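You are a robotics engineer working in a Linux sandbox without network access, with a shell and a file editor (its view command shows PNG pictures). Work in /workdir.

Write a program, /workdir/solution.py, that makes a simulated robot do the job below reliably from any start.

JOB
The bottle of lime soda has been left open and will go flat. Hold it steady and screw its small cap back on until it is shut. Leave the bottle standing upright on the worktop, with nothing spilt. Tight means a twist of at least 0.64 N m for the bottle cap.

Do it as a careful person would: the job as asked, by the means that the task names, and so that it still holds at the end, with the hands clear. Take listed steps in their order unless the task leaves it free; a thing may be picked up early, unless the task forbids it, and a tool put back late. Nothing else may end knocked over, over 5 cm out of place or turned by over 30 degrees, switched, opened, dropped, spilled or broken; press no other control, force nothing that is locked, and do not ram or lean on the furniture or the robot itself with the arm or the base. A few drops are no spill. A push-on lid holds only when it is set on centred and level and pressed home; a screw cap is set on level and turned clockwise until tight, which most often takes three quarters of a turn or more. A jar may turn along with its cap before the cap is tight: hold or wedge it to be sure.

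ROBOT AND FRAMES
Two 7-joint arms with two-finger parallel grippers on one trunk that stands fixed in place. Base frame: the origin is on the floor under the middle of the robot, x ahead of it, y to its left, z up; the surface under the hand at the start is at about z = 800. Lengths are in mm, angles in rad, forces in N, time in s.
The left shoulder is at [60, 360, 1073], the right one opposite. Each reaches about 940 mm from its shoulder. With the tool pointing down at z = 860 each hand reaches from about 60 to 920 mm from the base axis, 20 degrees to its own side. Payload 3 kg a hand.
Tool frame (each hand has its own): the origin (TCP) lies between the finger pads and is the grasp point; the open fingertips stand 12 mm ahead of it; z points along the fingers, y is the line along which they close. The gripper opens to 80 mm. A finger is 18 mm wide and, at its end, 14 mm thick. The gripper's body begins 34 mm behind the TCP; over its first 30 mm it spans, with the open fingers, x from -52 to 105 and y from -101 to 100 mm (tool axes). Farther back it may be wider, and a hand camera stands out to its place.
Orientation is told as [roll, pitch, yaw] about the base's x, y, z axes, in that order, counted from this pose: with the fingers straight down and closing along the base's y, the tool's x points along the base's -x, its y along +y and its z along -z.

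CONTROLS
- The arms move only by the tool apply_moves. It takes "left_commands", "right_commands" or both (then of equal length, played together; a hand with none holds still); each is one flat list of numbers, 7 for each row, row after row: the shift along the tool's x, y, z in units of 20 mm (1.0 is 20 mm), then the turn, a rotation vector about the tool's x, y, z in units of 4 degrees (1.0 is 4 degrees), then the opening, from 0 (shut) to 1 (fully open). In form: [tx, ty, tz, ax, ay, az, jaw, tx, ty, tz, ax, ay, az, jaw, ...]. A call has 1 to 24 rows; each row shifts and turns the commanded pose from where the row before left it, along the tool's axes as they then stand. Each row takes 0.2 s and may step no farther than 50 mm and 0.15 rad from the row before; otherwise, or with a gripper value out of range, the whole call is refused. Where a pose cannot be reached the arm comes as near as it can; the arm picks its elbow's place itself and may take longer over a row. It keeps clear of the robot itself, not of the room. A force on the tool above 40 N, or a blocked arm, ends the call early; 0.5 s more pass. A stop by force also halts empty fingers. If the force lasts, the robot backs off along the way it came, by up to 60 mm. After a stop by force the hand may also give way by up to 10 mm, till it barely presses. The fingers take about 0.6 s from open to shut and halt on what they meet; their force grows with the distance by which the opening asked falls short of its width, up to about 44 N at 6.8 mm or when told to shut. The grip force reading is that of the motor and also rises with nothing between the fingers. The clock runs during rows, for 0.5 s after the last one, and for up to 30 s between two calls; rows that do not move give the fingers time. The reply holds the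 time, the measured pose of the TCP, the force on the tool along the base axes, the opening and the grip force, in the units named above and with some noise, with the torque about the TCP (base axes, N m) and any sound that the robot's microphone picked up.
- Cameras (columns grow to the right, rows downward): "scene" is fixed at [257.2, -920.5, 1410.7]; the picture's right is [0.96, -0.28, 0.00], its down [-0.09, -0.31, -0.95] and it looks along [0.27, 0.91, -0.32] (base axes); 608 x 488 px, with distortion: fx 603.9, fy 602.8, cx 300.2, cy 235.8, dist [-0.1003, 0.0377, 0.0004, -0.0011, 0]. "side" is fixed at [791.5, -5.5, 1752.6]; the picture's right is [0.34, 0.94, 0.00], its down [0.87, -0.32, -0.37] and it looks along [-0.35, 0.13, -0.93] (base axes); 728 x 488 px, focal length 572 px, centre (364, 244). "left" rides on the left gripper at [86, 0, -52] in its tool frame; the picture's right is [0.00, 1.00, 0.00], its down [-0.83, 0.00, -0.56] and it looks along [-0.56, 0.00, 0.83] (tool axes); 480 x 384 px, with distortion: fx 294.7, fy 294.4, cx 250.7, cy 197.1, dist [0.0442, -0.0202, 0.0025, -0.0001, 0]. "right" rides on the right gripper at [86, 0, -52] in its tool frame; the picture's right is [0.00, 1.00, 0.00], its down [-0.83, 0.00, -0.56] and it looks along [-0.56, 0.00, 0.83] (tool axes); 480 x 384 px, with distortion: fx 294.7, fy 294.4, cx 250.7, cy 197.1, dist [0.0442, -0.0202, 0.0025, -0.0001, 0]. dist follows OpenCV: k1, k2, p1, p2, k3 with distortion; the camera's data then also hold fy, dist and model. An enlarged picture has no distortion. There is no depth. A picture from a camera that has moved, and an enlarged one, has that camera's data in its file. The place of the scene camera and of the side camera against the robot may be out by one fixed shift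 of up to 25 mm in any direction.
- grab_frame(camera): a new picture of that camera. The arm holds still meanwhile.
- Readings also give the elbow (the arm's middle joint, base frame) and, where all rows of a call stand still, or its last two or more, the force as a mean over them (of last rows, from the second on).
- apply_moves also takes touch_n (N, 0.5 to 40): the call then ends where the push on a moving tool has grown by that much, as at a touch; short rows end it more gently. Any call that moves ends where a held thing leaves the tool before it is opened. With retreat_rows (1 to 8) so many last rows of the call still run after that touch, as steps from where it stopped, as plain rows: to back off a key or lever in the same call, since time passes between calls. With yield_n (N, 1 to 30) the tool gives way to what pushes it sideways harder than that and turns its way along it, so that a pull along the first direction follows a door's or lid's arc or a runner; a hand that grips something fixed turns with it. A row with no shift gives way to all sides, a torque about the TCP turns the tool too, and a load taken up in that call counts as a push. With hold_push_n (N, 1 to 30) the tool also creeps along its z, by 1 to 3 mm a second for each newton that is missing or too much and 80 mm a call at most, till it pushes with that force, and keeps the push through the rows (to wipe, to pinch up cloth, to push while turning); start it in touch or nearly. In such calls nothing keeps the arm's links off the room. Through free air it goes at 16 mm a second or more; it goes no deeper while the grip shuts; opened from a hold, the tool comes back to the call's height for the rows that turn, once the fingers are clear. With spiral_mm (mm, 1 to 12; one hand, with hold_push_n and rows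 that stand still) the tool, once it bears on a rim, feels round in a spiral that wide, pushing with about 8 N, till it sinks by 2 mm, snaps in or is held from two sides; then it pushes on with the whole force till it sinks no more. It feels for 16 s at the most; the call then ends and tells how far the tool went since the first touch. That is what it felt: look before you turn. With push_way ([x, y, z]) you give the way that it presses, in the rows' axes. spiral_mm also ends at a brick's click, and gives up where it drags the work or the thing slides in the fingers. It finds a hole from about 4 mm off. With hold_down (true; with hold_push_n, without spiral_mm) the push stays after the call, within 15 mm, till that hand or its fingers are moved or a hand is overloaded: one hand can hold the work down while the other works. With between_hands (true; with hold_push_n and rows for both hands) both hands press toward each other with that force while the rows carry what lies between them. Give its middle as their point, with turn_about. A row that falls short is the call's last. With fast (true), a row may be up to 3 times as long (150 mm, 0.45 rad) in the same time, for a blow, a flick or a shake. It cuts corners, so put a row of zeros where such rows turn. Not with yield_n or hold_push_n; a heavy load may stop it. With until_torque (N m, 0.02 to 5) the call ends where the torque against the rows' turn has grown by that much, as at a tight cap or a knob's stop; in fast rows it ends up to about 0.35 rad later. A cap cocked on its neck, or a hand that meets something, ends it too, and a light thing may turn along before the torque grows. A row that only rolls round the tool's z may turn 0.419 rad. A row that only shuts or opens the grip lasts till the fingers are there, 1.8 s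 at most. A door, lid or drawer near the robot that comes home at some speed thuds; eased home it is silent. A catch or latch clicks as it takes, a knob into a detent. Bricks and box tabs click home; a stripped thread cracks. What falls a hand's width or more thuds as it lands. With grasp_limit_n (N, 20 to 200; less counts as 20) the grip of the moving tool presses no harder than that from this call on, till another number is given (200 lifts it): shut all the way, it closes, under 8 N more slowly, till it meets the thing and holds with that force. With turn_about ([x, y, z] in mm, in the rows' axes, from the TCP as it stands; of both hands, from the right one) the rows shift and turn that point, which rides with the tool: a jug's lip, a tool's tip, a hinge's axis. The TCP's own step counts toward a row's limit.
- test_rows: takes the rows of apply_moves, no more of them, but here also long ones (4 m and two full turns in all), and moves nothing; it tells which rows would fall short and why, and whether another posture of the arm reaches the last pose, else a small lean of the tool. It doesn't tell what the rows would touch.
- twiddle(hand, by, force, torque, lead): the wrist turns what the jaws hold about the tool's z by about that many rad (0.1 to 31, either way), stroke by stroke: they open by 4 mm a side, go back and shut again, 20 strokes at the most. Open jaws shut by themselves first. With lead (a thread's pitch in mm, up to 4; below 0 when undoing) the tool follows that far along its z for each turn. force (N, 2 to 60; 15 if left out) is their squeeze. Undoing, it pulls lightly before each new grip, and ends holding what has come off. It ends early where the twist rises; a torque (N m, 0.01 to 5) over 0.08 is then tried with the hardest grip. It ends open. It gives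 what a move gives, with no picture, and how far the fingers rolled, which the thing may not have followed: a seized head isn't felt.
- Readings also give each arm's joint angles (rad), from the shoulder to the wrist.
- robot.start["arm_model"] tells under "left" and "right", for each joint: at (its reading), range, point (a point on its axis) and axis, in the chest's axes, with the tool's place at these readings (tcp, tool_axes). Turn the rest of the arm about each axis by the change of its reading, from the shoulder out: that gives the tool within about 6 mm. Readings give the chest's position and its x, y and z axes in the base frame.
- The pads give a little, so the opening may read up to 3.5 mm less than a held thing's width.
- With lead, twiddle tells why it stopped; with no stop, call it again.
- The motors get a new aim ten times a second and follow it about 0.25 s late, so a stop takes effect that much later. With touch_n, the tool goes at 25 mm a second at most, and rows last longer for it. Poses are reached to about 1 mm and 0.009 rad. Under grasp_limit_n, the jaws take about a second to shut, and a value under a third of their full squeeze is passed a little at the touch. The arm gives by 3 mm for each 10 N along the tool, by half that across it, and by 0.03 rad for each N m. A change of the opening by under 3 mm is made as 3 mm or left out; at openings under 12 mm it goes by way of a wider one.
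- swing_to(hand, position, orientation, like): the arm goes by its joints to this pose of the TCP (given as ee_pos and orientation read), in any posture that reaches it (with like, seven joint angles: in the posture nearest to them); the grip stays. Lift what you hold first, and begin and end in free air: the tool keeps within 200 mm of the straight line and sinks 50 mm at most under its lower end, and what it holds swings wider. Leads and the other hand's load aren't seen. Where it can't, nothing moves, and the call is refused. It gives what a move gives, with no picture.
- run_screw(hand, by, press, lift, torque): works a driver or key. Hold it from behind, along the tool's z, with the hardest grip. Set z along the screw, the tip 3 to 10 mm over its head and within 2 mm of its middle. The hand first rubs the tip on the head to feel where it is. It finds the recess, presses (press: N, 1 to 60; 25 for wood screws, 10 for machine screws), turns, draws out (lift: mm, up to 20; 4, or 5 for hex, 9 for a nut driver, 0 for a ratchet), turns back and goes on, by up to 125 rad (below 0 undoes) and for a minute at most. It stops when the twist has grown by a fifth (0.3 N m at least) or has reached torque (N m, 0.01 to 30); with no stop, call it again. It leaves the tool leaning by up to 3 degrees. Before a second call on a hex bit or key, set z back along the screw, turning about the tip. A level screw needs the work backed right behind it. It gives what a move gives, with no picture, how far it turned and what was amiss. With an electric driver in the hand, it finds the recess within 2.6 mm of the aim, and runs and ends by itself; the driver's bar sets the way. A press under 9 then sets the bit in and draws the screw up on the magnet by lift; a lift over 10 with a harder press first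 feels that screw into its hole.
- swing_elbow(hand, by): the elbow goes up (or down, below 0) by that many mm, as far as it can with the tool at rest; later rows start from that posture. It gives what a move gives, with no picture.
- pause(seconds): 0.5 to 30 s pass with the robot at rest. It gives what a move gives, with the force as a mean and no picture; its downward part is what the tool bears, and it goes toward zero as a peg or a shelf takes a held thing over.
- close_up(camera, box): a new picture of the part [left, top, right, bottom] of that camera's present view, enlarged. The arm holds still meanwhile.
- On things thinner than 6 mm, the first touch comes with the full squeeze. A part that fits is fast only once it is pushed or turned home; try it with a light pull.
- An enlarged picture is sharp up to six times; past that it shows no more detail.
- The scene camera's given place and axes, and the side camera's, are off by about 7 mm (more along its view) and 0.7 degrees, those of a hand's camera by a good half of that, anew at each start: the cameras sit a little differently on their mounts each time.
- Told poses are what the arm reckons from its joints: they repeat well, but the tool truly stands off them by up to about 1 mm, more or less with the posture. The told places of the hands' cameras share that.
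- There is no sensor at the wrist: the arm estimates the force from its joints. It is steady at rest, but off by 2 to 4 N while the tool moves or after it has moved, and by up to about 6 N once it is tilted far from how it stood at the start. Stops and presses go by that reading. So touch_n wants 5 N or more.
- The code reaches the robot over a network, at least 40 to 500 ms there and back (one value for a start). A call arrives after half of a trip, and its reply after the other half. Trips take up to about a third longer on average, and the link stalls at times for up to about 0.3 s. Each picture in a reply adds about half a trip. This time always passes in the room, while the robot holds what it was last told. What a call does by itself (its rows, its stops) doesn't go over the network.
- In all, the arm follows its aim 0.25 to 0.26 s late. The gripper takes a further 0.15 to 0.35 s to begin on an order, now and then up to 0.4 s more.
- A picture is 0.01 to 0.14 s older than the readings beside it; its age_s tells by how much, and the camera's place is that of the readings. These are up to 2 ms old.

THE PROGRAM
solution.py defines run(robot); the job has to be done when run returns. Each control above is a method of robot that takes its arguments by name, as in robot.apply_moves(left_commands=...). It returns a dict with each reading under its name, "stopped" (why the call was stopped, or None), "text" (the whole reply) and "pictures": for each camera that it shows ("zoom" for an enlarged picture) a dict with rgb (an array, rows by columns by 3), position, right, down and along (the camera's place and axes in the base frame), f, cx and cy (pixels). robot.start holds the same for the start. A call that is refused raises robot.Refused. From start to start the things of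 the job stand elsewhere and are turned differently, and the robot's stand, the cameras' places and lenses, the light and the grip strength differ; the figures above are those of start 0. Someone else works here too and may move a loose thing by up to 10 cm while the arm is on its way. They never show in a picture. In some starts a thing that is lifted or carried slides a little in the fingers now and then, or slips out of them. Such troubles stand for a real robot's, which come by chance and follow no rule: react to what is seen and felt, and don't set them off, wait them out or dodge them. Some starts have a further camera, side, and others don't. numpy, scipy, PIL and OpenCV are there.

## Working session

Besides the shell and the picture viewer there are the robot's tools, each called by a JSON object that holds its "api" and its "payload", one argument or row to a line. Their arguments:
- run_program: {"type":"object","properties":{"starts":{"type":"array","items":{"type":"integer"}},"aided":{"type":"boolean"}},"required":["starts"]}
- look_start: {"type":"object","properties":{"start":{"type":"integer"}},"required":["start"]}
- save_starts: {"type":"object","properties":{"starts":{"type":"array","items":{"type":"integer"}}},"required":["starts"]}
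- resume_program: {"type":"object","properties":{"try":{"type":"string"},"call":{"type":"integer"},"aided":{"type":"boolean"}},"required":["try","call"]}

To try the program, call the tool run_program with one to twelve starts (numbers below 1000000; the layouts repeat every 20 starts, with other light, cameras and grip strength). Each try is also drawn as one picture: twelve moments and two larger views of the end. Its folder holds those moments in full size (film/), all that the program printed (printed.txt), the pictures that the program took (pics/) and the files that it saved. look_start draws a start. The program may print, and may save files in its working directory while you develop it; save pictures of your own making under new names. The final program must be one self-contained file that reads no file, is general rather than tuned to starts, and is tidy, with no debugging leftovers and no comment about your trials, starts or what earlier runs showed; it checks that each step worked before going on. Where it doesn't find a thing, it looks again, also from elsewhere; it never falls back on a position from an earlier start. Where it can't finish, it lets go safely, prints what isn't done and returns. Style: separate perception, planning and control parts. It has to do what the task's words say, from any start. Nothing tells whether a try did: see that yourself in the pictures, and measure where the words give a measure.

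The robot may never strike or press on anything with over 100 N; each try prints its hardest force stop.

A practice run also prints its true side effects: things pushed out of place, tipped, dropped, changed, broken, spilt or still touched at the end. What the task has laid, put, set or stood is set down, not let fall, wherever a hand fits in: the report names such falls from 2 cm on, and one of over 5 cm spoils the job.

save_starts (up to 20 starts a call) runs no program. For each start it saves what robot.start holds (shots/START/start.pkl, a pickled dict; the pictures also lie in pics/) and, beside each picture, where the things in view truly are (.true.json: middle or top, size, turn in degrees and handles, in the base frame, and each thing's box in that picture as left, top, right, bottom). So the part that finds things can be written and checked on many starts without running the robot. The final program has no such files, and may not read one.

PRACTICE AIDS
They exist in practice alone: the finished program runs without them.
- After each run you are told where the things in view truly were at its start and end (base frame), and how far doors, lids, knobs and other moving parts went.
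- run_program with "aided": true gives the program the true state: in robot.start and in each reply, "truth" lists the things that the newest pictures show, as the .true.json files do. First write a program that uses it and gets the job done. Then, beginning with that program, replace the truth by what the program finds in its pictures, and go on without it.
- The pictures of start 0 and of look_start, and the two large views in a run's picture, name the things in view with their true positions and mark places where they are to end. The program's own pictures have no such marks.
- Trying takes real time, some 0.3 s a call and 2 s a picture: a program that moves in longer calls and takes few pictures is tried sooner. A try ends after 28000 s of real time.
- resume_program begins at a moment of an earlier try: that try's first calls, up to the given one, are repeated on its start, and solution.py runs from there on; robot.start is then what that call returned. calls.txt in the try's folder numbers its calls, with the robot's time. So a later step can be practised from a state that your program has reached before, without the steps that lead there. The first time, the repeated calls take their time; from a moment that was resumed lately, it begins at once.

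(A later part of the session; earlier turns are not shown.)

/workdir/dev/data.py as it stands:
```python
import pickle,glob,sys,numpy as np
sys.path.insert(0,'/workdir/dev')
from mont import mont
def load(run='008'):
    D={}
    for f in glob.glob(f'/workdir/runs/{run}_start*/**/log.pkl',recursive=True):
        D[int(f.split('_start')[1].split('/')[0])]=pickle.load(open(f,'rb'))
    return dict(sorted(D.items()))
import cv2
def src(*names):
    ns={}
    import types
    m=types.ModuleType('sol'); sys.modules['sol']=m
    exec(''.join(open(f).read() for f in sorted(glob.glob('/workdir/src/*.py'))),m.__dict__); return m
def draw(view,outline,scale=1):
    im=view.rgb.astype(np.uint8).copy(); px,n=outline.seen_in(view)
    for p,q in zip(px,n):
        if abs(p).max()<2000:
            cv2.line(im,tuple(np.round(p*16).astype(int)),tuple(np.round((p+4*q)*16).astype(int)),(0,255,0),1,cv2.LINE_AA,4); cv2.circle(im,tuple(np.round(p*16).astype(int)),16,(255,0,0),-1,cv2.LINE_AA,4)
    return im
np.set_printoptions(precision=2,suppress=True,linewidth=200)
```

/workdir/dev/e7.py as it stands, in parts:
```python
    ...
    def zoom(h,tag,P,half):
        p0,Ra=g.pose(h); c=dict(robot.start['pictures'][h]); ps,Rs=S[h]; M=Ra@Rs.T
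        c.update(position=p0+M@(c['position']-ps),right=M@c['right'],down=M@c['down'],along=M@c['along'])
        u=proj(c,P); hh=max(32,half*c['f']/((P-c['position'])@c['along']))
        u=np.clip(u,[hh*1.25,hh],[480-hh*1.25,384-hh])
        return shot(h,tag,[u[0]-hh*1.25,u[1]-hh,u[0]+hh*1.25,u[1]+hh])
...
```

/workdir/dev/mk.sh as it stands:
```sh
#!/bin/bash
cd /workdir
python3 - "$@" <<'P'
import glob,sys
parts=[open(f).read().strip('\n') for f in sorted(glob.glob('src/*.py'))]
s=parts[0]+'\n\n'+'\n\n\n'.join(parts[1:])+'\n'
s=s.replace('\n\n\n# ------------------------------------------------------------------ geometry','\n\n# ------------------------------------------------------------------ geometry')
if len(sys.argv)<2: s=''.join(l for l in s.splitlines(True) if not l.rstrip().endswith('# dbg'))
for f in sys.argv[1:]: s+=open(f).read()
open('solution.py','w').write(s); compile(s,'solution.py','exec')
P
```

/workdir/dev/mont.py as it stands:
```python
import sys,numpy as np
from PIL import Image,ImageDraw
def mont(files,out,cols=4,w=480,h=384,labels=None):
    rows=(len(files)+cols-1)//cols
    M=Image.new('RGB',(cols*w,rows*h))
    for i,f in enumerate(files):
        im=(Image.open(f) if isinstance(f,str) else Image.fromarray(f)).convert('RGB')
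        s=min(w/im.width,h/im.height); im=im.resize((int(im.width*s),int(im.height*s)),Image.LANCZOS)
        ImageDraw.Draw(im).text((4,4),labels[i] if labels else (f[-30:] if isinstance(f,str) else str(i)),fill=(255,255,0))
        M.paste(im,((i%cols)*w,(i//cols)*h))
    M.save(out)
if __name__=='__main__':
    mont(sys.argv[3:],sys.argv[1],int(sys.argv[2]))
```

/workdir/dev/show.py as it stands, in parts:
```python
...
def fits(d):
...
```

View /workdir/runs/036_start6518/film.png

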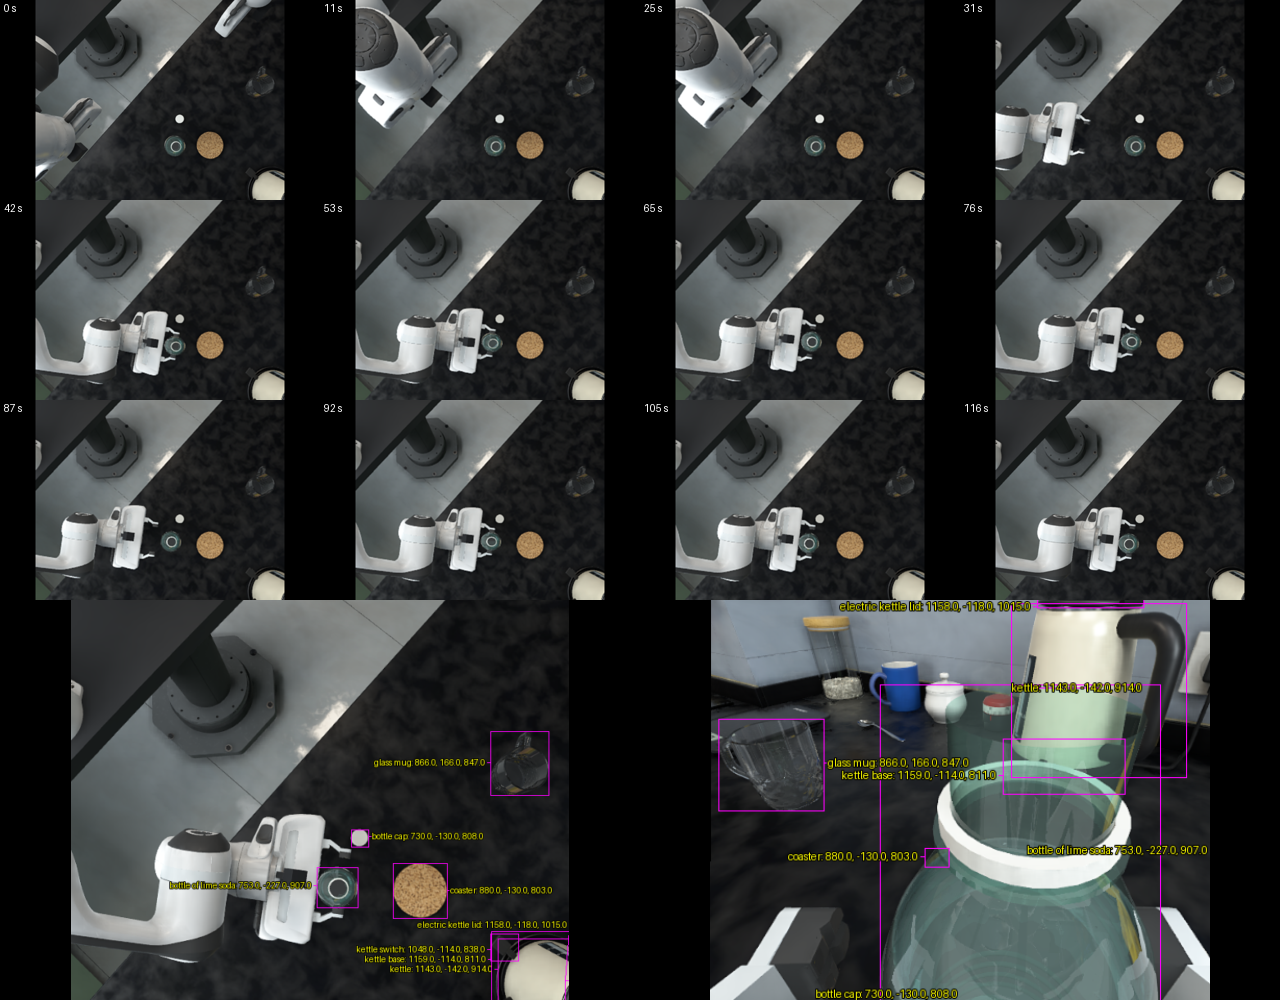

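View /workdir/runs/036_start9807/film.png

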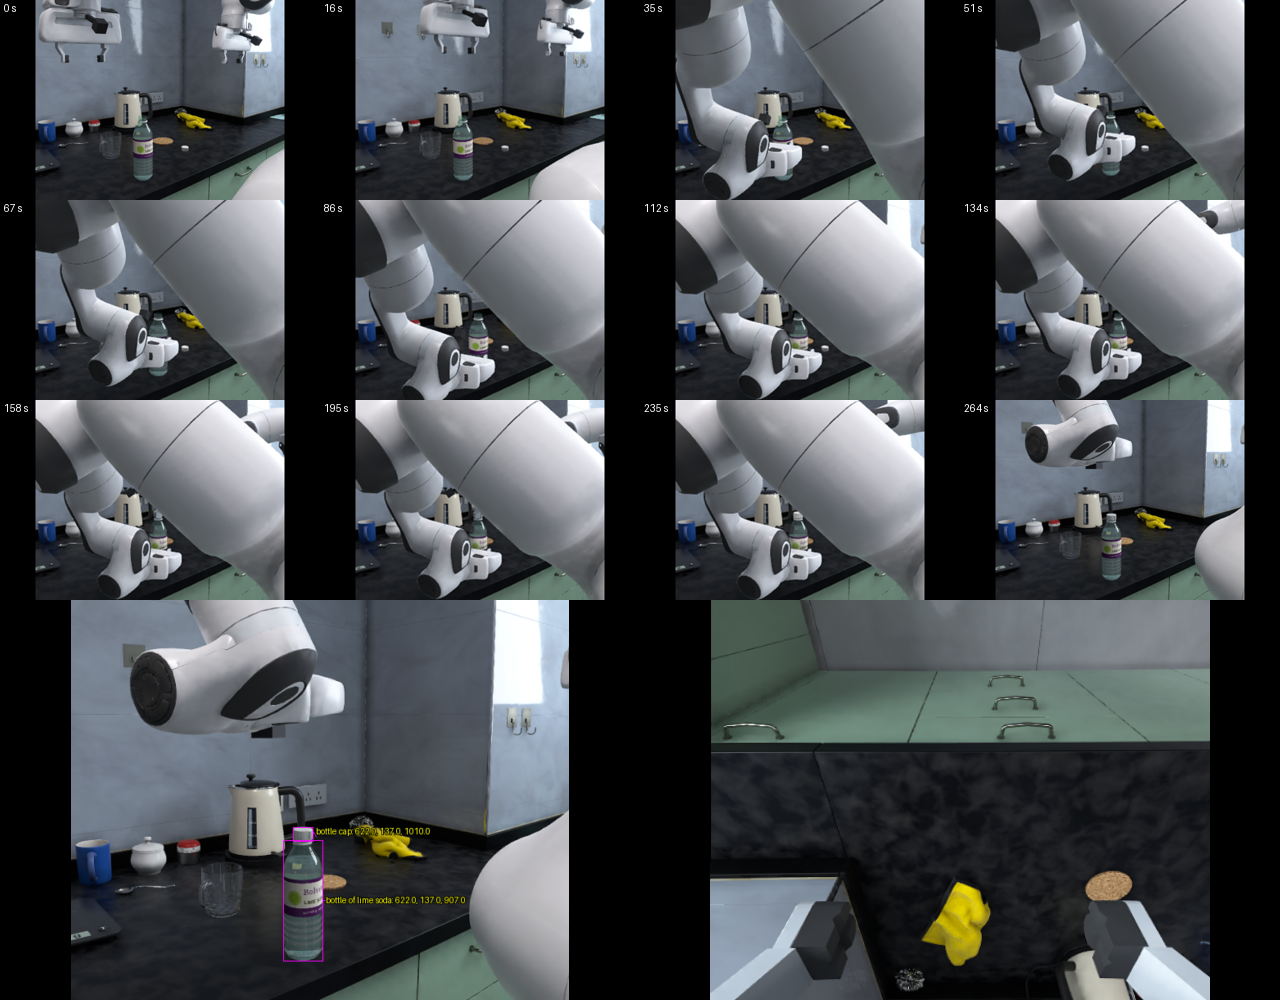

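View /workdir/runs/036_start10910/film.png

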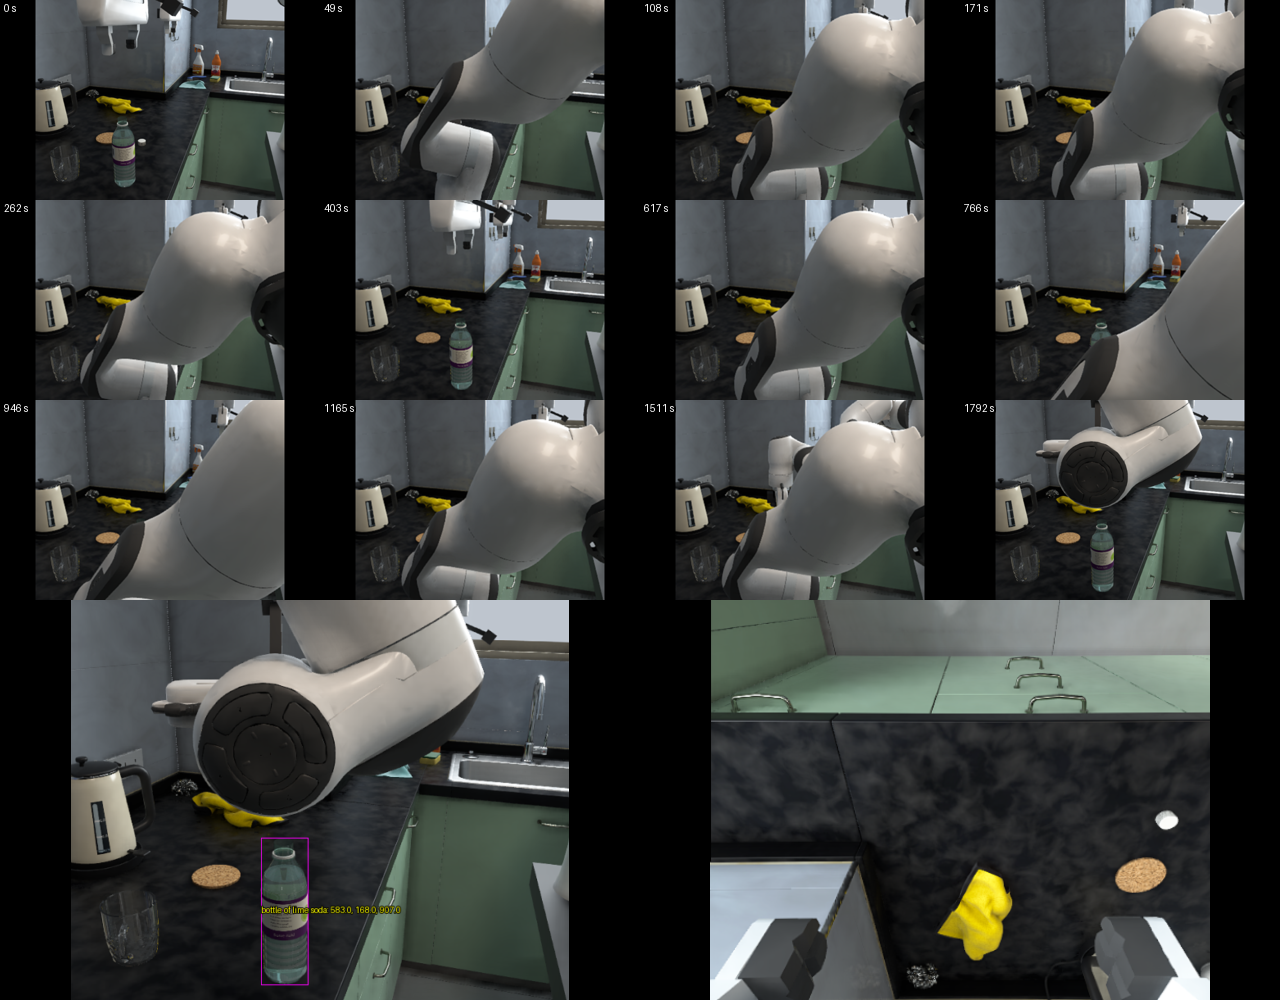

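```bash
cd /workdir; cp solution.py dev/solution_v036.py; cp -r src dev/src_v036; ls runs/036_start6518/pics | tail -8; ls runs/036_start10910/pics | wc -l; df -h . | tail -1
```

```text
102_zoom.json
102_zoom.png
106_zoom.json
106_zoom.png
116_zoom.json
116_zoom.png
120_zoom.json
120_zoom.png
888
/dev/vda        252G  5.5G   76G   7% /
```

```bash
cd /workdir; cat > dev/x_rounds.py <<'P'
ROUNDS = 3
P
dev/mk.sh dev/tail.py dev/x_rounds.py; cat dev/calls.py; cat dev/show.py
```

```text
# usage: calls.py RUNDIR first last
from data import *
L=pickle.load(open(f'/workdir/runs/{sys.argv[1]}/log.pkl','rb')); a,b=map(int,sys.argv[2:4]); n=0
for e in L['log']:
    if e['kind']=='fit':
        if a<=n<=b: print('      fit',e['who'][0],e['who'][1],np.round(e['values'],2),round(e['support'],2))
        continue
    n+=1
    if not a<=n<=b: continue
    r,kw=e['reply'],e['kw']; h=kw.get('hand') or ('left' if 'left_commands' in kw else 'right' if 'right_commands' in kw else None)
    who='<'.join([w for w in e['who'] if w not in('call','play','picture','view','<listcomp>','<dictcomp>','attempt','run')][:3])
    if h is None:
        t=r.get('truth') or []; t=t['things'] if isinstance(t,dict) else t
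        print(n,e['name'],who,[(x['name'][:8],x['centre'],x['yaw'],x['tilt']) for x in t if 'bottle' in x['name']]); continue
    print(n,r['time'],h[0],who,len(kw.get(h+'_commands',[]))//7,{k:v for k,v in kw.items() if k not in(h+'_commands','hand','position','orientation','like')},r[h+'_ee_pos'],r[h+'_orientation'],'F',r[h+'_contact_force'],'T',r[h+'_ft_torque'],'w',r[h+'_grip_width'],r[h+'_gripper_force'],('q',np.array(r[h+'_joint angles'])) if len(sys.argv)>4 else '',(r['stopped'] or '')[:110],[l for l in r['text'].split('\n') if 'sound' in l or 'heard' in l or 'micro' in l] or '')
# usage: show.py RUNDIR pattern [first count cols]
from data import *
import os
def fits(d):
    L=pickle.load(open(os.path.join(d,'log.pkl'),'rb')); pic=None; out=[]; st=dict(L['start']); T={}; n=0
    for e in L['log']:
        if e['kind']=='call':
            st.update(e['reply']); n+=1
            for t in (st.get('truth') or {}).get('things',[]) if isinstance(st.get('truth'),dict) else (st.get('truth') or []): T[t['name']]=t
            if e['reply'].get('pictures'): pic=list(e['reply']['pictures'].values())[0]; cam=e['kw'].get('camera')
        else: out.append(dict(e,pic=pic,cam=cam,st=dict(st),T=dict(T),n=n))
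    return out
def view_of(S,f):
    m=S.Mount.as_told(f["pic"],f["tcp"],f["tool"]); v=S.View(f["pic"],m,f["tcp"],f["tool"]); v.position,v.axes=f['position'],f['axes']; return v
if __name__=='__main__':
    S=src(); ims=[];lab=[]
    for d in sorted(glob.glob('/workdir/runs/'+sys.argv[1])):
      for f in fits(d):
        if any(p in f['who'] for p in sys.argv[2].split(',')):
            v=view_of(S,f); ims.append((v,f)); lab.append(f"{d.split('start')[1]}/{f['n']} {f['who'][1]} {f['support']:.2f} {np.round(f['values'],1)}")
    a,n,c=(list(map(int,sys.argv[3:]))+[0,12,4][len(sys.argv)-3:])
    print('\n'.join(lab))
    mont([draw(v,S.Outline(**f['outline'])) for v,f in ims[a:a+n]],'/workdir/dev/v.png',c,400,320,lab[a:a+n])
```

{"api": "run_program", "payload": {
  "starts": [6518,9807,10910],
  "aided": true
}}

```text
start 6518: the program ran to its end; ended at 291 s after 255 calls; force stops 0; side effects: none; picture: runs/037_start6518/film.png
truly, at the start (base frame, mm): bottle of lime soda middle [773.0, -219.0, 907.0], turned -159.0 degrees; glass mug middle [866.0, 166.0, 847.0], turned 118.0 degrees; bottle cap middle [730.0, -130.0, 808.0], turned 0.0 degrees
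truly, at the end (base frame, mm): bottle of lime soda middle [648.0, 19.0, 907.0], turned -136.0 degrees; bottle cap middle [648.0, 19.0, 1010.0], turned 145.0 degrees
truly, parts that move: top drawer slides from 0 (shut) to 360 (open) mm: 0 at the start, 0 to 0 on the way, 0 at the end; kettle switch turns from 0 (shut) to 14 (open) degrees: 0 at the start, 0 to 0 on the way, 0 at the end; electric kettle lid turns from 0 (shut) to 82 (open) degrees: -0 at the start, -0 to -0 on the way, -0 at the end; kitchen scale tare button slides from 0 (shut) to 2 (open) mm: -0 at the start, -0 to -0 on the way, -0 at the end; middle drawer slides from 0 (shut) to 360 (open) mm: 0 at the start, 0 to 0 on the way, 0 at the end
neck 0.90 1.00 0.71
cap 1.00 hollow 1.00 cos 0.86
plan [ 767.86 -217.99] [ 727.01 -128.92] None (154, -1, array([650.,  20.]))
load [ 1.22  0.28 -1.64] 0.84
load [ 1.2   0.29 -1.59] 0.80
load [ 1.19  0.31 -1.63] 0.82
load [ 1.18  0.27 -1.59] 0.84
load [ 1.2   0.27 -1.61] 0.84
load [ 1.2   0.29 -1.61] 0.87
load [ 1.19  0.27 -1.61] 0.86
load [ 1.19  0.27 -1.61] 0.86
load [ 1.19  0.28 -1.61] 0.87
load [ 1.22  0.28 -1.65] 0.86
load [ 1.24  0.33 -1.75] 0.83
load [ 1.21  0.28 -1.65] 0.87
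load [ 1.2   0.28 -1.61] 0.86
load [ 1.2   0.26 -1.61] 0.86
load [ 1.24  0.33 -1.77] 0.82
load [ 1.24  0.31 -1.73] 0.83
load [ 1.21  0.29 -1.63] 0.82
back 0.50 [-2.02 -4.6   1.11]
facets [58.1, 58.7, 57.4] 8 57.4
seat [ -0.12   0.05 206.81] [-0.46  0.04 15.59 -0.  ]
11 13 11 15 |
-1 -6 2 0 |
-4 -7 -11 -1 |
1 44 49 46 56 51 66 65 78 80 |
twist 0.79 56.8
capped [648.91  18.94 200.58] 0.9
The cap is down its thread and bore a twist of 0.79 N m.
back 0.86 [-2.28 -0.24  0.14]
Done: the cap is tight and the bottle stands upright.

start 9807: the program ran to its end; ended at 284 s after 225 calls; force stops 0; side effects: none; picture: runs/037_start9807/film.png
truly, at the start (base frame, mm): bottle of lime soda middle [639.0, 160.0, 907.0], turned -74.0 degrees; bottle cap middle [730.0, -130.0, 808.0], turned 0.0 degrees
truly, at the end (base frame, mm): bottle of lime soda middle [631.0, 101.0, 907.0], turned -80.0 degrees; bottle cap middle [631.0, 101.0, 1010.0], turned 121.0 degrees
truly, parts that move: kitchen scale tare button slides from 0 (shut) to 2 (open) mm: -0 at the start, -0 to -0 on the way, -0 at the end; kettle switch turns from 0 (shut) to 14 (open) degrees: 0 at the start, 0 to 0 on the way, 0 at the end; electric kettle lid turns from 0 (shut) to 82 (open) degrees: -0 at the start, -0 to -0 on the way, -0 at the end; top drawer slides from 0 (shut) to 360 (open) mm: 0 at the start, 0 to 0 on the way, 0 at the end; middle drawer slides from 0 (shut) to 360 (open) mm: 0 at the start, 0 to 0 on the way, 0 at the end
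neck 0.82 1.00 0.55
cap 1.00 hollow 0.98 cos 0.73
plan [636.26 160.01] [ 726.99 -129.02] None (71, 1, array([630., 100.]))
back 0.66 [-0.    0.76  0.85]
facets [56.8, 58.3, 58.6] -1 56.8
seat [  0.24  -0.89 213.31] [-0.85 -0.   15.48 -0.  ]
seat [ -0.2    0.14 207.14] [-0.78  0.01 15.45 -0.  ]
2 3 3 3 |
4 2 1 0 |
6 20 27 35 37 51 54 61 65 73 72 74 77 76 62 67 65 60 59 61 70 76 75 84 |
twist 0.80 56.8
capped [632.34 101.3  200.69] 0.9
The cap is down its thread and bore a twist of 0.80 N m.
back 0.94 [-0.52 -0.73  0.91]
Done: the cap is tight and the bottle stands upright.

start 10910: the program ran to its end; ended at 310 s after 268 calls; force stops 0; side effects: none; picture: runs/037_start10910/film.png
truly, at the start (base frame, mm): bottle of lime soda middle [642.0, 165.0, 907.0], turned -12.0 degrees
truly, at the end (base frame, mm): bottle of lime soda middle [590.0, 160.0, 907.0], turned -17.0 degrees
truly, parts that move: kitchen scale tare button slides from 0 (shut) to 2 (open) mm: -0 at the start, -0 to -0 on the way, -0 at the end; kettle switch turns from 0 (shut) to 14 (open) degrees: 0 at the start, 0 to 0 on the way, 0 at the end; electric kettle lid turns from 0 (shut) to 82 (open) degrees: -0 at the start, -0 to -0 on the way, -0 at the end; top drawer slides from 0 (shut) to 360 (open) mm: 0 at the start, 0 to 0 on the way, 0 at the end
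neck 0.88 0.99 0.55
cap 1.00 hollow 0.98 cos 0.78
plan [641.43 164.56] [680.79 -81.57] None (74, 1, array([590., 160.]))
load [ 0.82  0.43 -1.24] 0.78
back 0.71 [-1.75  2.67  0.84]
facets [58.8, 57.0, 58.8] -10 56.8
Setback: the cap doesn't lie where it did.
back 0.90 [ 0.4  -0.11  0.82]
neck 0.85 0.99 0.55
cap 1.00 hollow 0.98 cos 0.78
plan [590.19 160.16] [680.86 -82.41] (28, 1) None
facets [56.8, 58.6, 58.8] -0 57.0
Setback: the cap doesn't lie where it did.
back 0.95 [ 0.27 -1.07  0.71]
neck 0.84 0.99 0.55
cap 1.00 hollow 0.99 cos 0.78
plan [589.88 160.07] [680.08 -81.81] (28, 1) None
facets [56.8, 58.8, 58.6] 0 57.6
Setback: the cap doesn't lie where it did.
back 0.93 [-0.39 -0.34  0.73]
Not done: the cap is not screwed on tight.
```

```bash
cd /workdir; python3 dev/show.py '037_start10910' approach_cap 0 8 4
```

```text
10910/105 approach_cap 0.38 [678.6 -84.2   0. ]
10910/181 approach_cap 0.45 [679.3 -84.7   0. ]
10910/255 approach_cap 0.39 [678.5 -84.2   0. ]
```

View /workdir/dev/v.png

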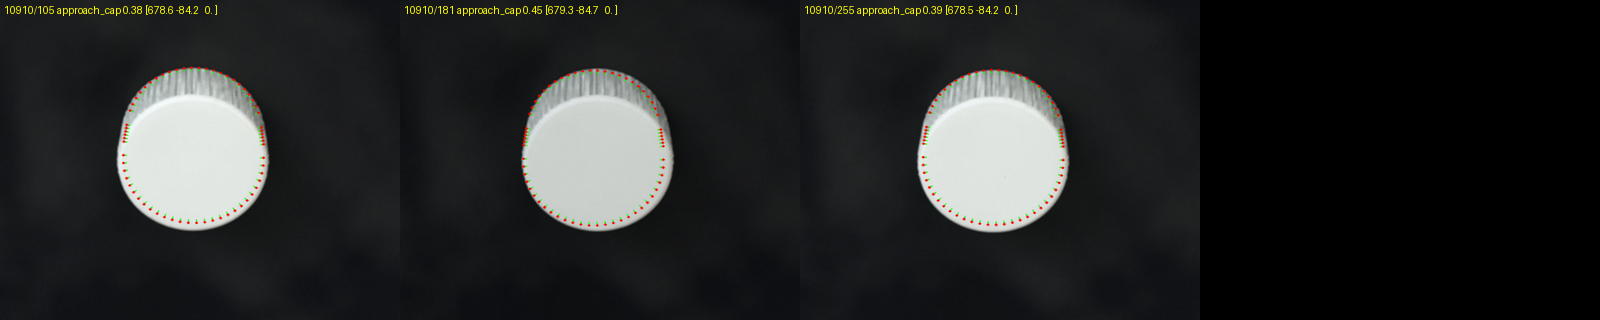

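```bash
cd /workdir; python3 dev/show.py '037_start*' fit_mount_error 0 12 4 | cut -c1-150; python3 - <<'P'
import sys; sys.path.insert(0,'/workdir/dev')
from show import *
for d in sorted(glob.glob('/workdir/runs/0[23]*_start*')):
    try: F=fits(d)
    except Exception: continue
    m=[f for f in F if 'fit_mount_error' in f['who']][:2]
    c=[f for f in F if 'approach_cap' in f['who']][:2]
    h=[f for f in F if 'fit_held_cap' in f['who']][:1]
    print(d.split('/')[-1],*[f"{f['cam'][0]} {f['support']:.2f} {np.round(f['values']*[1,1,1,1e3,1e3,1e3],0)}" for f in m],[round(f['support'],2) for f in c+h])
P
```

```text
10910/4 whole_view 0.95 [-6.  -0.9 -6.  -0.   0.  -0. ]
10910/6 whole_view 0.45 [ 2.9  1.6  8.8 -0.  -0.  -0. ]
10910/122 whole_view 0.93 [ 0.1  0.2 -0.2 -0.   0.  -0. ]
10910/124 whole_view 0.46 [ 2.6  1.9  8.4 -0.  -0.   0. ]
10910/198 whole_view 0.94 [-0.   0.2 -0.1 -0.  -0.  -0. ]
10910/200 whole_view 0.47 [ 2.7  1.7  8.7 -0.  -0.   0. ]
6518/6 whole_view 0.98 [ 0.5 -0.3 -1.7 -0.   0.  -0. ]
6518/8 whole_view 0.86 [-1.7  2.   9.6  0.   0.  -0. ]
9807/4 whole_view 0.98 [-0.3 -0.4 -3.  -0.   0.   0. ]
9807/6 whole_view 1.00 [-0.1 -0.6 -4.5  0.  -0.  -0. ]
026_start10 l 0.93 [-3. -2.  2. -0.  1.  1.] r 0.95 [-2. -2. -3.  1.  2.  5.] [0.86]
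026_start13 l 0.95 [ 3.  0.  2. -4.  0.  4.] r 0.94 [-2.  3. -0.  3. -3. -7.] [0.91]
026_start3 l 0.89 [-0.  1.  6. -2.  0. -5.] r 0.95 [-2. -0. -0.  3. -2. -4.] []
026_start9 l 0.97 [-1. -2. -3. -1.  2. -0.] r 0.93 [ 3.  1.  3.  0. -4.  5.] [0.95]
028_start3 l 0.89 [-0.  1.  7. -2.  1. -5.] r 0.95 [-2. -0. -1.  4. -3. -3.] [1.0, 1.0, 0.94]
029_start14 l 1.00 [ 1. -0. -2.  2. -2. -6.] r 0.96 [-4.  0. -4.  1. -3. -4.] [1.0, 1.0, 0.94]
029_start15 l 0.92 [-2.  3.  6. -4.  2.  1.] r 0.96 [ 3. -0. -3. -6. -5. -7.] [1.0, 1.0, 0.89]
029_start16 l 0.79 [ 0. -3.  6. -1. -2. -2.] r 0.92 [ 3.  1.  2. -3. -1.  1.] [0.91, 1.0, 0.88]
029_start17 l 0.99 [ 5.  2. -2. -1. -4. -5.] r 0.91 [-1.  5.  5.  4. -0.  0.] [0.98, 1.0, 0.92]
029_start18 l 0.97 [ 2.  3.  2. -0.  5.  6.] r 0.97 [-2.  1. -4. -1. -1. -4.] [1.0, 1.0, 0.88]
029_start19 l 0.94 [-0. -2.  3.  3.  4. 10.] r 0.97 [ 0. -3. -1.  1. -0. -0.] [1.0, 1.0, 0.88]
029_start3 l 0.89 [-0.  1.  6. -2.  0. -5.] r 0.95 [-2. -0. -0.  3. -2. -4.] [1.0, 1.0]
029_start6 l 0.99 [-2.  7. -4. -0.  3.  5.] r 0.98 [ 4.  0. -2. -1. -3. -3.] [1.0, 1.0, 0.91]
030_start0 l 0.92 [-5. -5.  0. -3.  5. -1.] r 0.95 [-1.  1.  0. -4. -3.  1.] [0.03, 1.0, 0.83]
030_start19 l 0.94 [-0. -2.  3.  3.  4. 10.] r 0.97 [ 0. -3. -1.  1. -0. -0.] [0.02, 1.0, 0.88]
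031_start19 l 0.94 [-0. -2.  3.  3.  4. 10.] r 0.97 [ 0. -3. -1.  1. -0. -0.] [0.03, 1.0, 0.83]
031_start21 l 0.90 [-0.  3.  7.  3.  2. -0.] r 0.94 [-4. -3. -4. -2.  2.  5.] [1.0, 1.0, 0.97]
032_start3 l 0.89 [ 0.  1.  7. -3.  2. -5.] r 0.95 [-2. -0. -1.  4. -2. -4.] [1.0, 1.0, 0.91]
033_start22 l 0.92 [ 2.  2.  5.  0. -1. -6.] r 0.96 [-0.  0.  1.  3. -6. -4.] [1.0, 1.0, 0.86]
033_start24 l 1.00 [ 2.  2. -5.  1. -0. -4.] r 0.94 [-3.  1. -0.  1.  1.  1.] [1.0, 0.98, 0.91]
033_start25 l 0.93 [ 7.  4.  5.  1. -1. 13.] r 0.99 [ 0.  3. -2. -7. -4.  3.] [1.0, 0.92, 0.83]
033_start27 l 0.94 [ 4.  3.  4. -1.  3.  3.] r 1.00 [ 2.  3. -7. -4. -6.  2.] [1.0, 1.0, 0.91]
033_start28 l 0.95 [ 0. -1.  1. -5.  3. -6.] r 1.00 [-0.  6. -5. -2. -1.  3.] [1.0, 1.0, 0.88]
033_start31 l 0.83 [ 3. -2.  7. -6. -2. -6.] r 1.00 [-1. -0. -6. -0.  0.  3.] [1.0, 1.0, 0.83]
033_start32 l 0.98 [-0. -0. -0.  2.  3.  3.] r 0.95 [-1.  2.  0.  5. -2. -2.] [1.0, 0.73, 0.89]
033_start40 l 0.97 [-2.  1. -2. -1.  6.  4.] r 0.88 [ 0.  2.  7.  1. -2. -1.] [1.0, 1.0, 0.94]
037_start10910 l 0.95 [-6. -1. -6. -3.  5. -4.] r 0.45 [ 3.  2.  9. -1. -2. -1.] [0.38, 0.45]
037_start6518 l 0.98 [ 1. -0. -2. -2.  0. -3.] r 0.86 [-2.  2. 10.  1.  2. -1.] [0.98, 1.0, 0.94]
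037_start9807 l 0.98 [-0. -0. -3. -0.  2.  1.] r 1.00 [-0. -1. -5.  2. -5. -0.] [1.0, 1.0, 0.83]
```

View /workdir/dev/v.png

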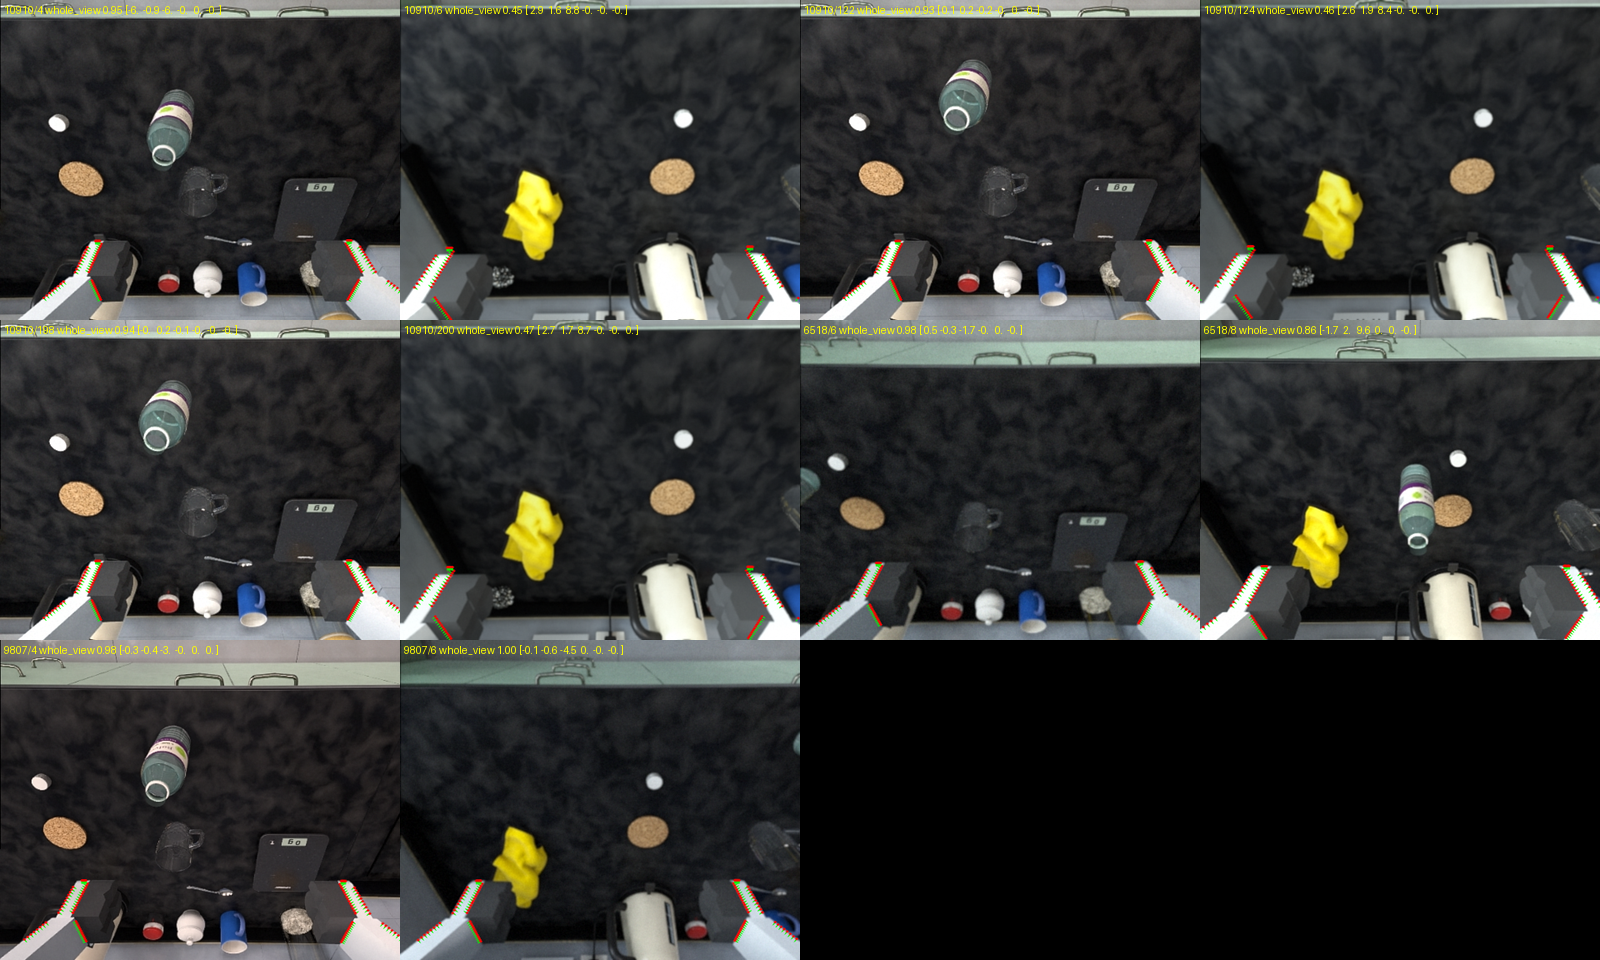

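{"api": "save_starts", "payload": {
  "starts": [200000,200001,200002,200003,200004,200005,200006,200007,200008,200009,200010,200011,200012,200013,200014,200015,200016,200017,200018,200019]
}}

```text
shots/200000: start.pkl, pics/000_scene.true.json, pics/000_right.true.json, pics/000_left.true.json
shots/200001: start.pkl, pics/000_scene.true.json, pics/000_right.true.json, pics/000_left.true.json
shots/200002: start.pkl, pics/000_scene.true.json, pics/000_right.true.json, pics/000_left.true.json
shots/200003: start.pkl, pics/000_scene.true.json, pics/000_right.true.json, pics/000_left.true.json, pics/000_side.true.json
shots/200004: start.pkl, pics/000_scene.true.json, pics/000_right.true.json, pics/000_left.true.json
shots/200005: start.pkl, pics/000_scene.true.json, pics/000_right.true.json, pics/000_left.true.json
shots/200006: start.pkl, pics/000_scene.true.json, pics/000_right.true.json, pics/000_left.true.json
shots/200007: start.pkl, pics/000_scene.true.json, pics/000_right.true.json, pics/000_left.true.json
shots/200008: start.pkl, pics/000_scene.true.json, pics/000_right.true.json, pics/000_left.true.json
shots/200009: start.pkl, pics/000_scene.true.json, pics/000_right.true.json, pics/000_left.true.json, pics/000_side.true.json
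shots/200010: start.pkl, pics/000_scene.true.json, pics/000_right.true.json, pics/000_left.true.json
shots/200011: start.pkl, pics/000_scene.true.json, pics/000_right.true.json, pics/000_left.true.json, pics/000_side.true.json
shots/200012: start.pkl, pics/000_scene.true.json, pics/000_right.true.json, pics/000_left.true.json
shots/200013: start.pkl, pics/000_scene.true.json, pics/000_right.true.json, pics/000_left.true.json, pics/000_side.true.json
shots/200014: start.pkl, pics/000_scene.true.json, pics/000_right.true.json, pics/000_left.true.json
shots/200015: start.pkl, pics/000_scene.true.json, pics/000_right.true.json, pics/000_left.true.json
shots/200016: start.pkl, pics/000_scene.true.json, pics/000_right.true.json, pics/000_left.true.json, pics/000_side.true.json
shots/200017: start.pkl, pics/000_scene.true.json, pics/000_right.true.json, pics/000_left.true.json
shots/200018: start.pkl, pics/000_scene.true.json, pics/000_right.true.json, pics/000_left.true.json
shots/200019: start.pkl, pics/000_scene.true.json, pics/000_right.true.json, pics/000_left.true.json, pics/000_side.true.json
```

{"api": "save_starts", "payload": {
  "starts": [200020,200021,200022,200023,200024,200025,200026,200027,200028,200029,200030,200031,200032,200033,200034,200035,200036,200037,200038,200039]
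}}

```text
shots/200020: start.pkl, pics/000_scene.true.json, pics/000_right.true.json, pics/000_left.true.json, pics/000_side.true.json
shots/200021: start.pkl, pics/000_scene.true.json, pics/000_right.true.json, pics/000_left.true.json
shots/200022: start.pkl, pics/000_scene.true.json, pics/000_right.true.json, pics/000_left.true.json
shots/200023: start.pkl, pics/000_scene.true.json, pics/000_right.true.json, pics/000_left.true.json, pics/000_side.true.json
shots/200024: start.pkl, pics/000_scene.true.json, pics/000_right.true.json, pics/000_left.true.json
shots/200025: start.pkl, pics/000_scene.true.json, pics/000_right.true.json, pics/000_left.true.json
shots/200026: start.pkl, pics/000_scene.true.json, pics/000_right.true.json, pics/000_left.true.json
shots/200027: start.pkl, pics/000_scene.true.json, pics/000_right.true.json, pics/000_left.true.json, pics/000_side.true.json
shots/200028: start.pkl, pics/000_scene.true.json, pics/000_right.true.json, pics/000_left.true.json
shots/200029: start.pkl, pics/000_scene.true.json, pics/000_right.true.json, pics/000_left.true.json
shots/200030: start.pkl, pics/000_scene.true.json, pics/000_right.true.json, pics/000_left.true.json
shots/200031: start.pkl, pics/000_scene.true.json, pics/000_right.true.json, pics/000_left.true.json
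shots/200032: start.pkl, pics/000_scene.true.json, pics/000_right.true.json, pics/000_left.true.json, pics/000_side.true.json
shots/200033: start.pkl, pics/000_scene.true.json, pics/000_right.true.json, pics/000_left.true.json
shots/200034: start.pkl, pics/000_scene.true.json, pics/000_right.true.json, pics/000_left.true.json
shots/200035: start.pkl, pics/000_scene.true.json, pics/000_right.true.json, pics/000_left.true.json
shots/200036: start.pkl, pics/000_scene.true.json, pics/000_right.true.json, pics/000_left.true.json
shots/200037: start.pkl, pics/000_scene.true.json, pics/000_right.true.json, pics/000_left.true.json, pics/000_side.true.json
shots/200038: start.pkl, pics/000_scene.true.json, pics/000_right.true.json, pics/000_left.true.json
shots/200039: start.pkl, pics/000_scene.true.json, pics/000_right.true.json, pics/000_left.true.json
```

{"api": "save_starts", "payload": {
  "starts": [200040,200041,200042,200043,200044,200045,200046,200047,200048,200049,200050,200051,200052,200053,200054,200055,200056,200057,6518,10910]
}}

```text
shots/200040: start.pkl, pics/000_scene.true.json, pics/000_right.true.json, pics/000_left.true.json
shots/200041: start.pkl, pics/000_scene.true.json, pics/000_right.true.json, pics/000_left.true.json
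shots/200042: start.pkl, pics/000_scene.true.json, pics/000_right.true.json, pics/000_left.true.json
shots/200043: start.pkl, pics/000_scene.true.json, pics/000_right.true.json, pics/000_left.true.json, pics/000_side.true.json
shots/200044: start.pkl, pics/000_scene.true.json, pics/000_right.true.json, pics/000_left.true.json, pics/000_side.true.json
shots/200045: start.pkl, pics/000_scene.true.json, pics/000_right.true.json, pics/000_left.true.json, pics/000_side.true.json
shots/200046: start.pkl, pics/000_scene.true.json, pics/000_right.true.json, pics/000_left.true.json
shots/200047: start.pkl, pics/000_scene.true.json, pics/000_right.true.json, pics/000_left.true.json
shots/200048: start.pkl, pics/000_scene.true.json, pics/000_right.true.json, pics/000_left.true.json
shots/200049: start.pkl, pics/000_scene.true.json, pics/000_right.true.json, pics/000_left.true.json
shots/200050: start.pkl, pics/000_scene.true.json, pics/000_right.true.json, pics/000_left.true.json
shots/200051: start.pkl, pics/000_scene.true.json, pics/000_right.true.json, pics/000_left.true.json
shots/200052: start.pkl, pics/000_scene.true.json, pics/000_right.true.json, pics/000_left.true.json, pics/000_side.true.json
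shots/200053: start.pkl, pics/000_scene.true.json, pics/000_right.true.json, pics/000_left.true.json
shots/200054: start.pkl, pics/000_scene.true.json, pics/000_right.true.json, pics/000_left.true.json
shots/200055: start.pkl, pics/000_scene.true.json, pics/000_right.true.json, pics/000_left.true.json
shots/200056: start.pkl, pics/000_scene.true.json, pics/000_right.true.json, pics/000_left.true.json
shots/200057: start.pkl, pics/000_scene.true.json, pics/000_right.true.json, pics/000_left.true.json
shots/6518: start.pkl, pics/000_scene.true.json, pics/000_right.true.json, pics/000_left.true.json
shots/10910: start.pkl, pics/000_scene.true.json, pics/000_right.true.json, pics/000_left.true.json, pics/000_side.true.json
```

```bash
cd /workdir; awk 'NR>=26{printf "%s %s %s | ", $1,$2,substr($4,1,5)}' runs/036_start6518/calls.txt; echo; echo; awk 'NR>=26{printf "%s %s %s | ", $1,$2,substr($4,1,5)}' runs/036_start9807/calls.txt; echo; head -3 runs/036_start9807/calls.txt
```

```text
26 16.0 close | 27 17.1 pause | 28 17.2 close | 29 18.3 pause | 30 18.4 close | 31 20.5 pause | 32 20.6 close | 33 24.6 swing | 34 28.5 swing | 35 30.8 apply | 36 31.9 pause | 37 31.9 close | 38 33.2 apply | 39 34.3 pause | 40 34.3 close | 41 35.5 apply | 42 36.6 pause | 43 36.6 close | 44 38.5 apply | 45 40.6 apply | 46 41.4 apply | 47 42.5 pause | 48 42.5 close | 49 44.1 apply | 50 45.2 pause | 51 45.2 close | 52 47.7 apply | 53 48.7 pause | 54 48.8 close | 55 50.6 apply | 56 51.6 pause | 57 51.7 close | 58 53.4 apply | 59 54.5 apply | 60 55.3 apply | 61 56.0 apply | 62 56.8 apply | 63 58.0 apply | 64 59.0 pause | 65 59.1 close | 66 60.5 apply | 67 61.3 apply | 68 62.3 pause | 69 62.4 close | 70 63.4 apply | 71 64.9 apply | 72 65.7 apply | 73 66.4 apply | 74 68.6 apply | 75 69.3 apply | 76 70.4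 pause | 77 70.5 close | 78 73.2 apply | 79 74.3 pause | 80 74.4 close | 81 75.9 apply | 82 77.8 apply | 83 78.6 apply | 84 79.3 apply | 85 80.1 apply | 86 81.4 apply | 87 82.5 pause | 88 82.5 close | 89 84.0 apply | 90 84.7 apply | 91 85.8 pause | 92 85.9 close | 93 86.9 apply | 94 88.4 apply | 95 89.2 apply | 96 89.9 apply | 97 92.3 apply | 98 93.0 apply | 99 94.1 pause | 100 94.2 close | 101 96.7 apply | 102 97.7 pause | 103 97.8 close | 104 99.6 apply | 105 105.2 apply | 106 105.9 apply | 107 106.7 apply | 108 107.4 apply | 109 108.2 apply | 110 108.9 apply | 111 109.7 apply | 112 110.4 apply | 113 111.2 apply | 114 111.9 apply | 115 112.7 apply | 116 113.5 apply | 117 114.2 apply | 118 115.0 apply | 119 115.7 apply | 120 116.5 apply | 

26 18.3 close | 27 22.8 swing | 28 26.3 swing | 29 28.9 apply | 30 30.0 pause | 31 30.2 close | 32 31.7 apply | 33 32.9 pause | 34 33.1 close | 35 34.6 apply | 36 35.8 pause | 37 36.0 close | 38 38.0 apply | 39 40.3 apply | 40 41.2 apply | 41 42.4 pause | 42 42.5 close | 43 44.4 apply | 44 45.5 pause | 45 45.7 close | 46 47.5 apply | 47 48.7 pause | 48 48.9 close | 49 50.8 apply | 50 51.9 pause | 51 52.1 close | 52 53.8 apply | 53 55.0 pause | 54 55.2 close | 55 56.9 apply | 56 58.1 pause | 57 58.3 close | 58 60.8 apply | 59 62.1 apply | 60 63.0 apply | 61 63.8 apply | 62 64.7 apply | 63 66.2 apply | 64 67.3 pause | 65 67.5 close | 66 69.1 apply | 67 70.3 pause | 68 70.5 close | 69 72.7 apply | 70 74.4 apply | 71 75.9 swing | 72 79.3 apply | 73 80.5 pause | 74 80.7 close | 75 82.8 apply | 76 84.0 pause | 77 84.2 close | 78 85.6 apply | 79 86.8 pause | 80 86.9 close | 81 88.9 apply | 82 90.6 apply | 83 93.0 apply | 84 93.9 apply | 85 95.2 apply | 86 96.0 apply | 87 97.7 apply | 88 99.8 apply | 89 100.7 apply | 90 102.0 apply | 91 102.8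 apply | 92 105.4 apply | 93 107.5 apply | 94 108.4 apply | 95 109.7 apply | 96 110.5 apply | 97 112.0 apply | 98 114.3 apply | 99 115.2 apply | 100 116.1 apply | 101 118.9 swing | 102 120.6 apply | 103 122.0 apply | 104 123.2 pause | 105 123.4 close | 106 125.0 apply | 107 126.1 pause | 108 126.3 close | 109 128.1 apply | 110 129.3 apply | 111 130.6 apply | 112 131.5 apply | 113 134.2 apply | 114 137.0 apply | 115 138.2 pause | 116 138.4 close | 117 140.1 apply | 118 141.3 pause | 119 141.4 close | 120 142.7 apply | 121 145.2 apply | 122 148.3 apply | 123 149.8 apply | 124 150.7 apply | 125 151.6 apply | 126 152.4 apply | 127 155.5 apply | 128 156.4 apply | 129 157.2 apply | 130 158.1 apply | 131 159.0 apply | 132 159.9 apply | 133 160.8 apply | 134 162.0 apply | 135 162.9 apply | 136 163.8 apply | 137 164.7 apply | 138 165.5 apply | 139 166.4 apply | 140 174.3 apply | 141 178.7 apply | 142 180.0 apply | 143 182.1 apply | 144 182.9 apply | 145 183.8 apply | 146 186.8 apply | 147 187.8 apply | 148 188.6 apply | 149 189.5 apply | 150 190.4 apply | 151 191.3 apply | 152 192.1 apply | 153 193.0 apply | 154 194.6 apply | 155 195.5 apply | 156 196.4 apply | 157 197.3 apply | 158 198.1 apply | 159 199.0 apply | 160 204.5 apply | 161 209.4 apply | 162 210.6 apply | 163 211.9 apply | 164 212.8 apply | 165 213.7 apply | 166 216.8 apply | 167 217.6 apply | 168 218.5 apply | 169 219.4 apply | 170 220.3 apply | 171 221.2 apply | 172 222.0 apply | 173 223.8 apply | 174 224.7 apply | 175 226.3 apply | 176 228.0 apply | 177 230.4 apply | 178 231.5 apply | 179 234.5 apply | 180 237.6 apply | 181 238.8 pause | 182 239.0 close | 183 240.7 apply | 184 241.6 apply | 185 243.4 apply | 186 246.5 swing | 187 248.1 apply | 188 249.0 apply | 189 250.5 apply | 190 251.7 pause | 191 251.8 close |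 192 253.5 apply | 193 254.4 apply | 194 255.2 apply | 195 256.7 apply | 196 257.9 pause | 197 258.1 close | 198 259.7 apply | 199 262.0 apply | 200 263.7 apply | 
1 1.0 s swing_to
2 2.4 s swing_to
3 3.5 s pause
```

```bash
cd /workdir; cat > solution.py <<'P'
def run(robot):
    s=robot.start
    for h in ('left','right'):
        if s[h+'_ee_pos'][2]<1150: print(h,s[h+'_ee_pos'],s[h+'_orientation'],'F',s[h+'_contact_force'],'T',s[h+'_ft_torque'],'w',s[h+'_grip_width'],s[h+'_gripper_force'])
    print(s.get('stopped'), [l for l in s['text'].split('\n') if 'sound' in l or 'heard' in l or 'micro' in l])
    r=robot.grab_frame(camera='scene'); t=r.get('truth') or []; t=t['things'] if isinstance(t,dict) else t
    print([(x['name'][:8],x['centre'],x['yaw'],x['tilt']) for x in t if 'bottle' in x['name']])
P
cp solution.py dev/probe.py; python3 - <<'P'
import sys; sys.path.insert(0,'/workdir/dev')
from data import *
import json
fs=sorted(glob.glob('/workdir/runs/036_start6518/pics/*zoom.png'))[-12:]
mont([cv2.imread(f)[...,::-1] for f in fs],'/workdir/dev/v.png',4,400,320,[f.split('/')[-1]+' '+str(np.round(json.load(open(f[:-3]+'json'))['position'])) for f in fs])
P
```

```text
(no output)
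```

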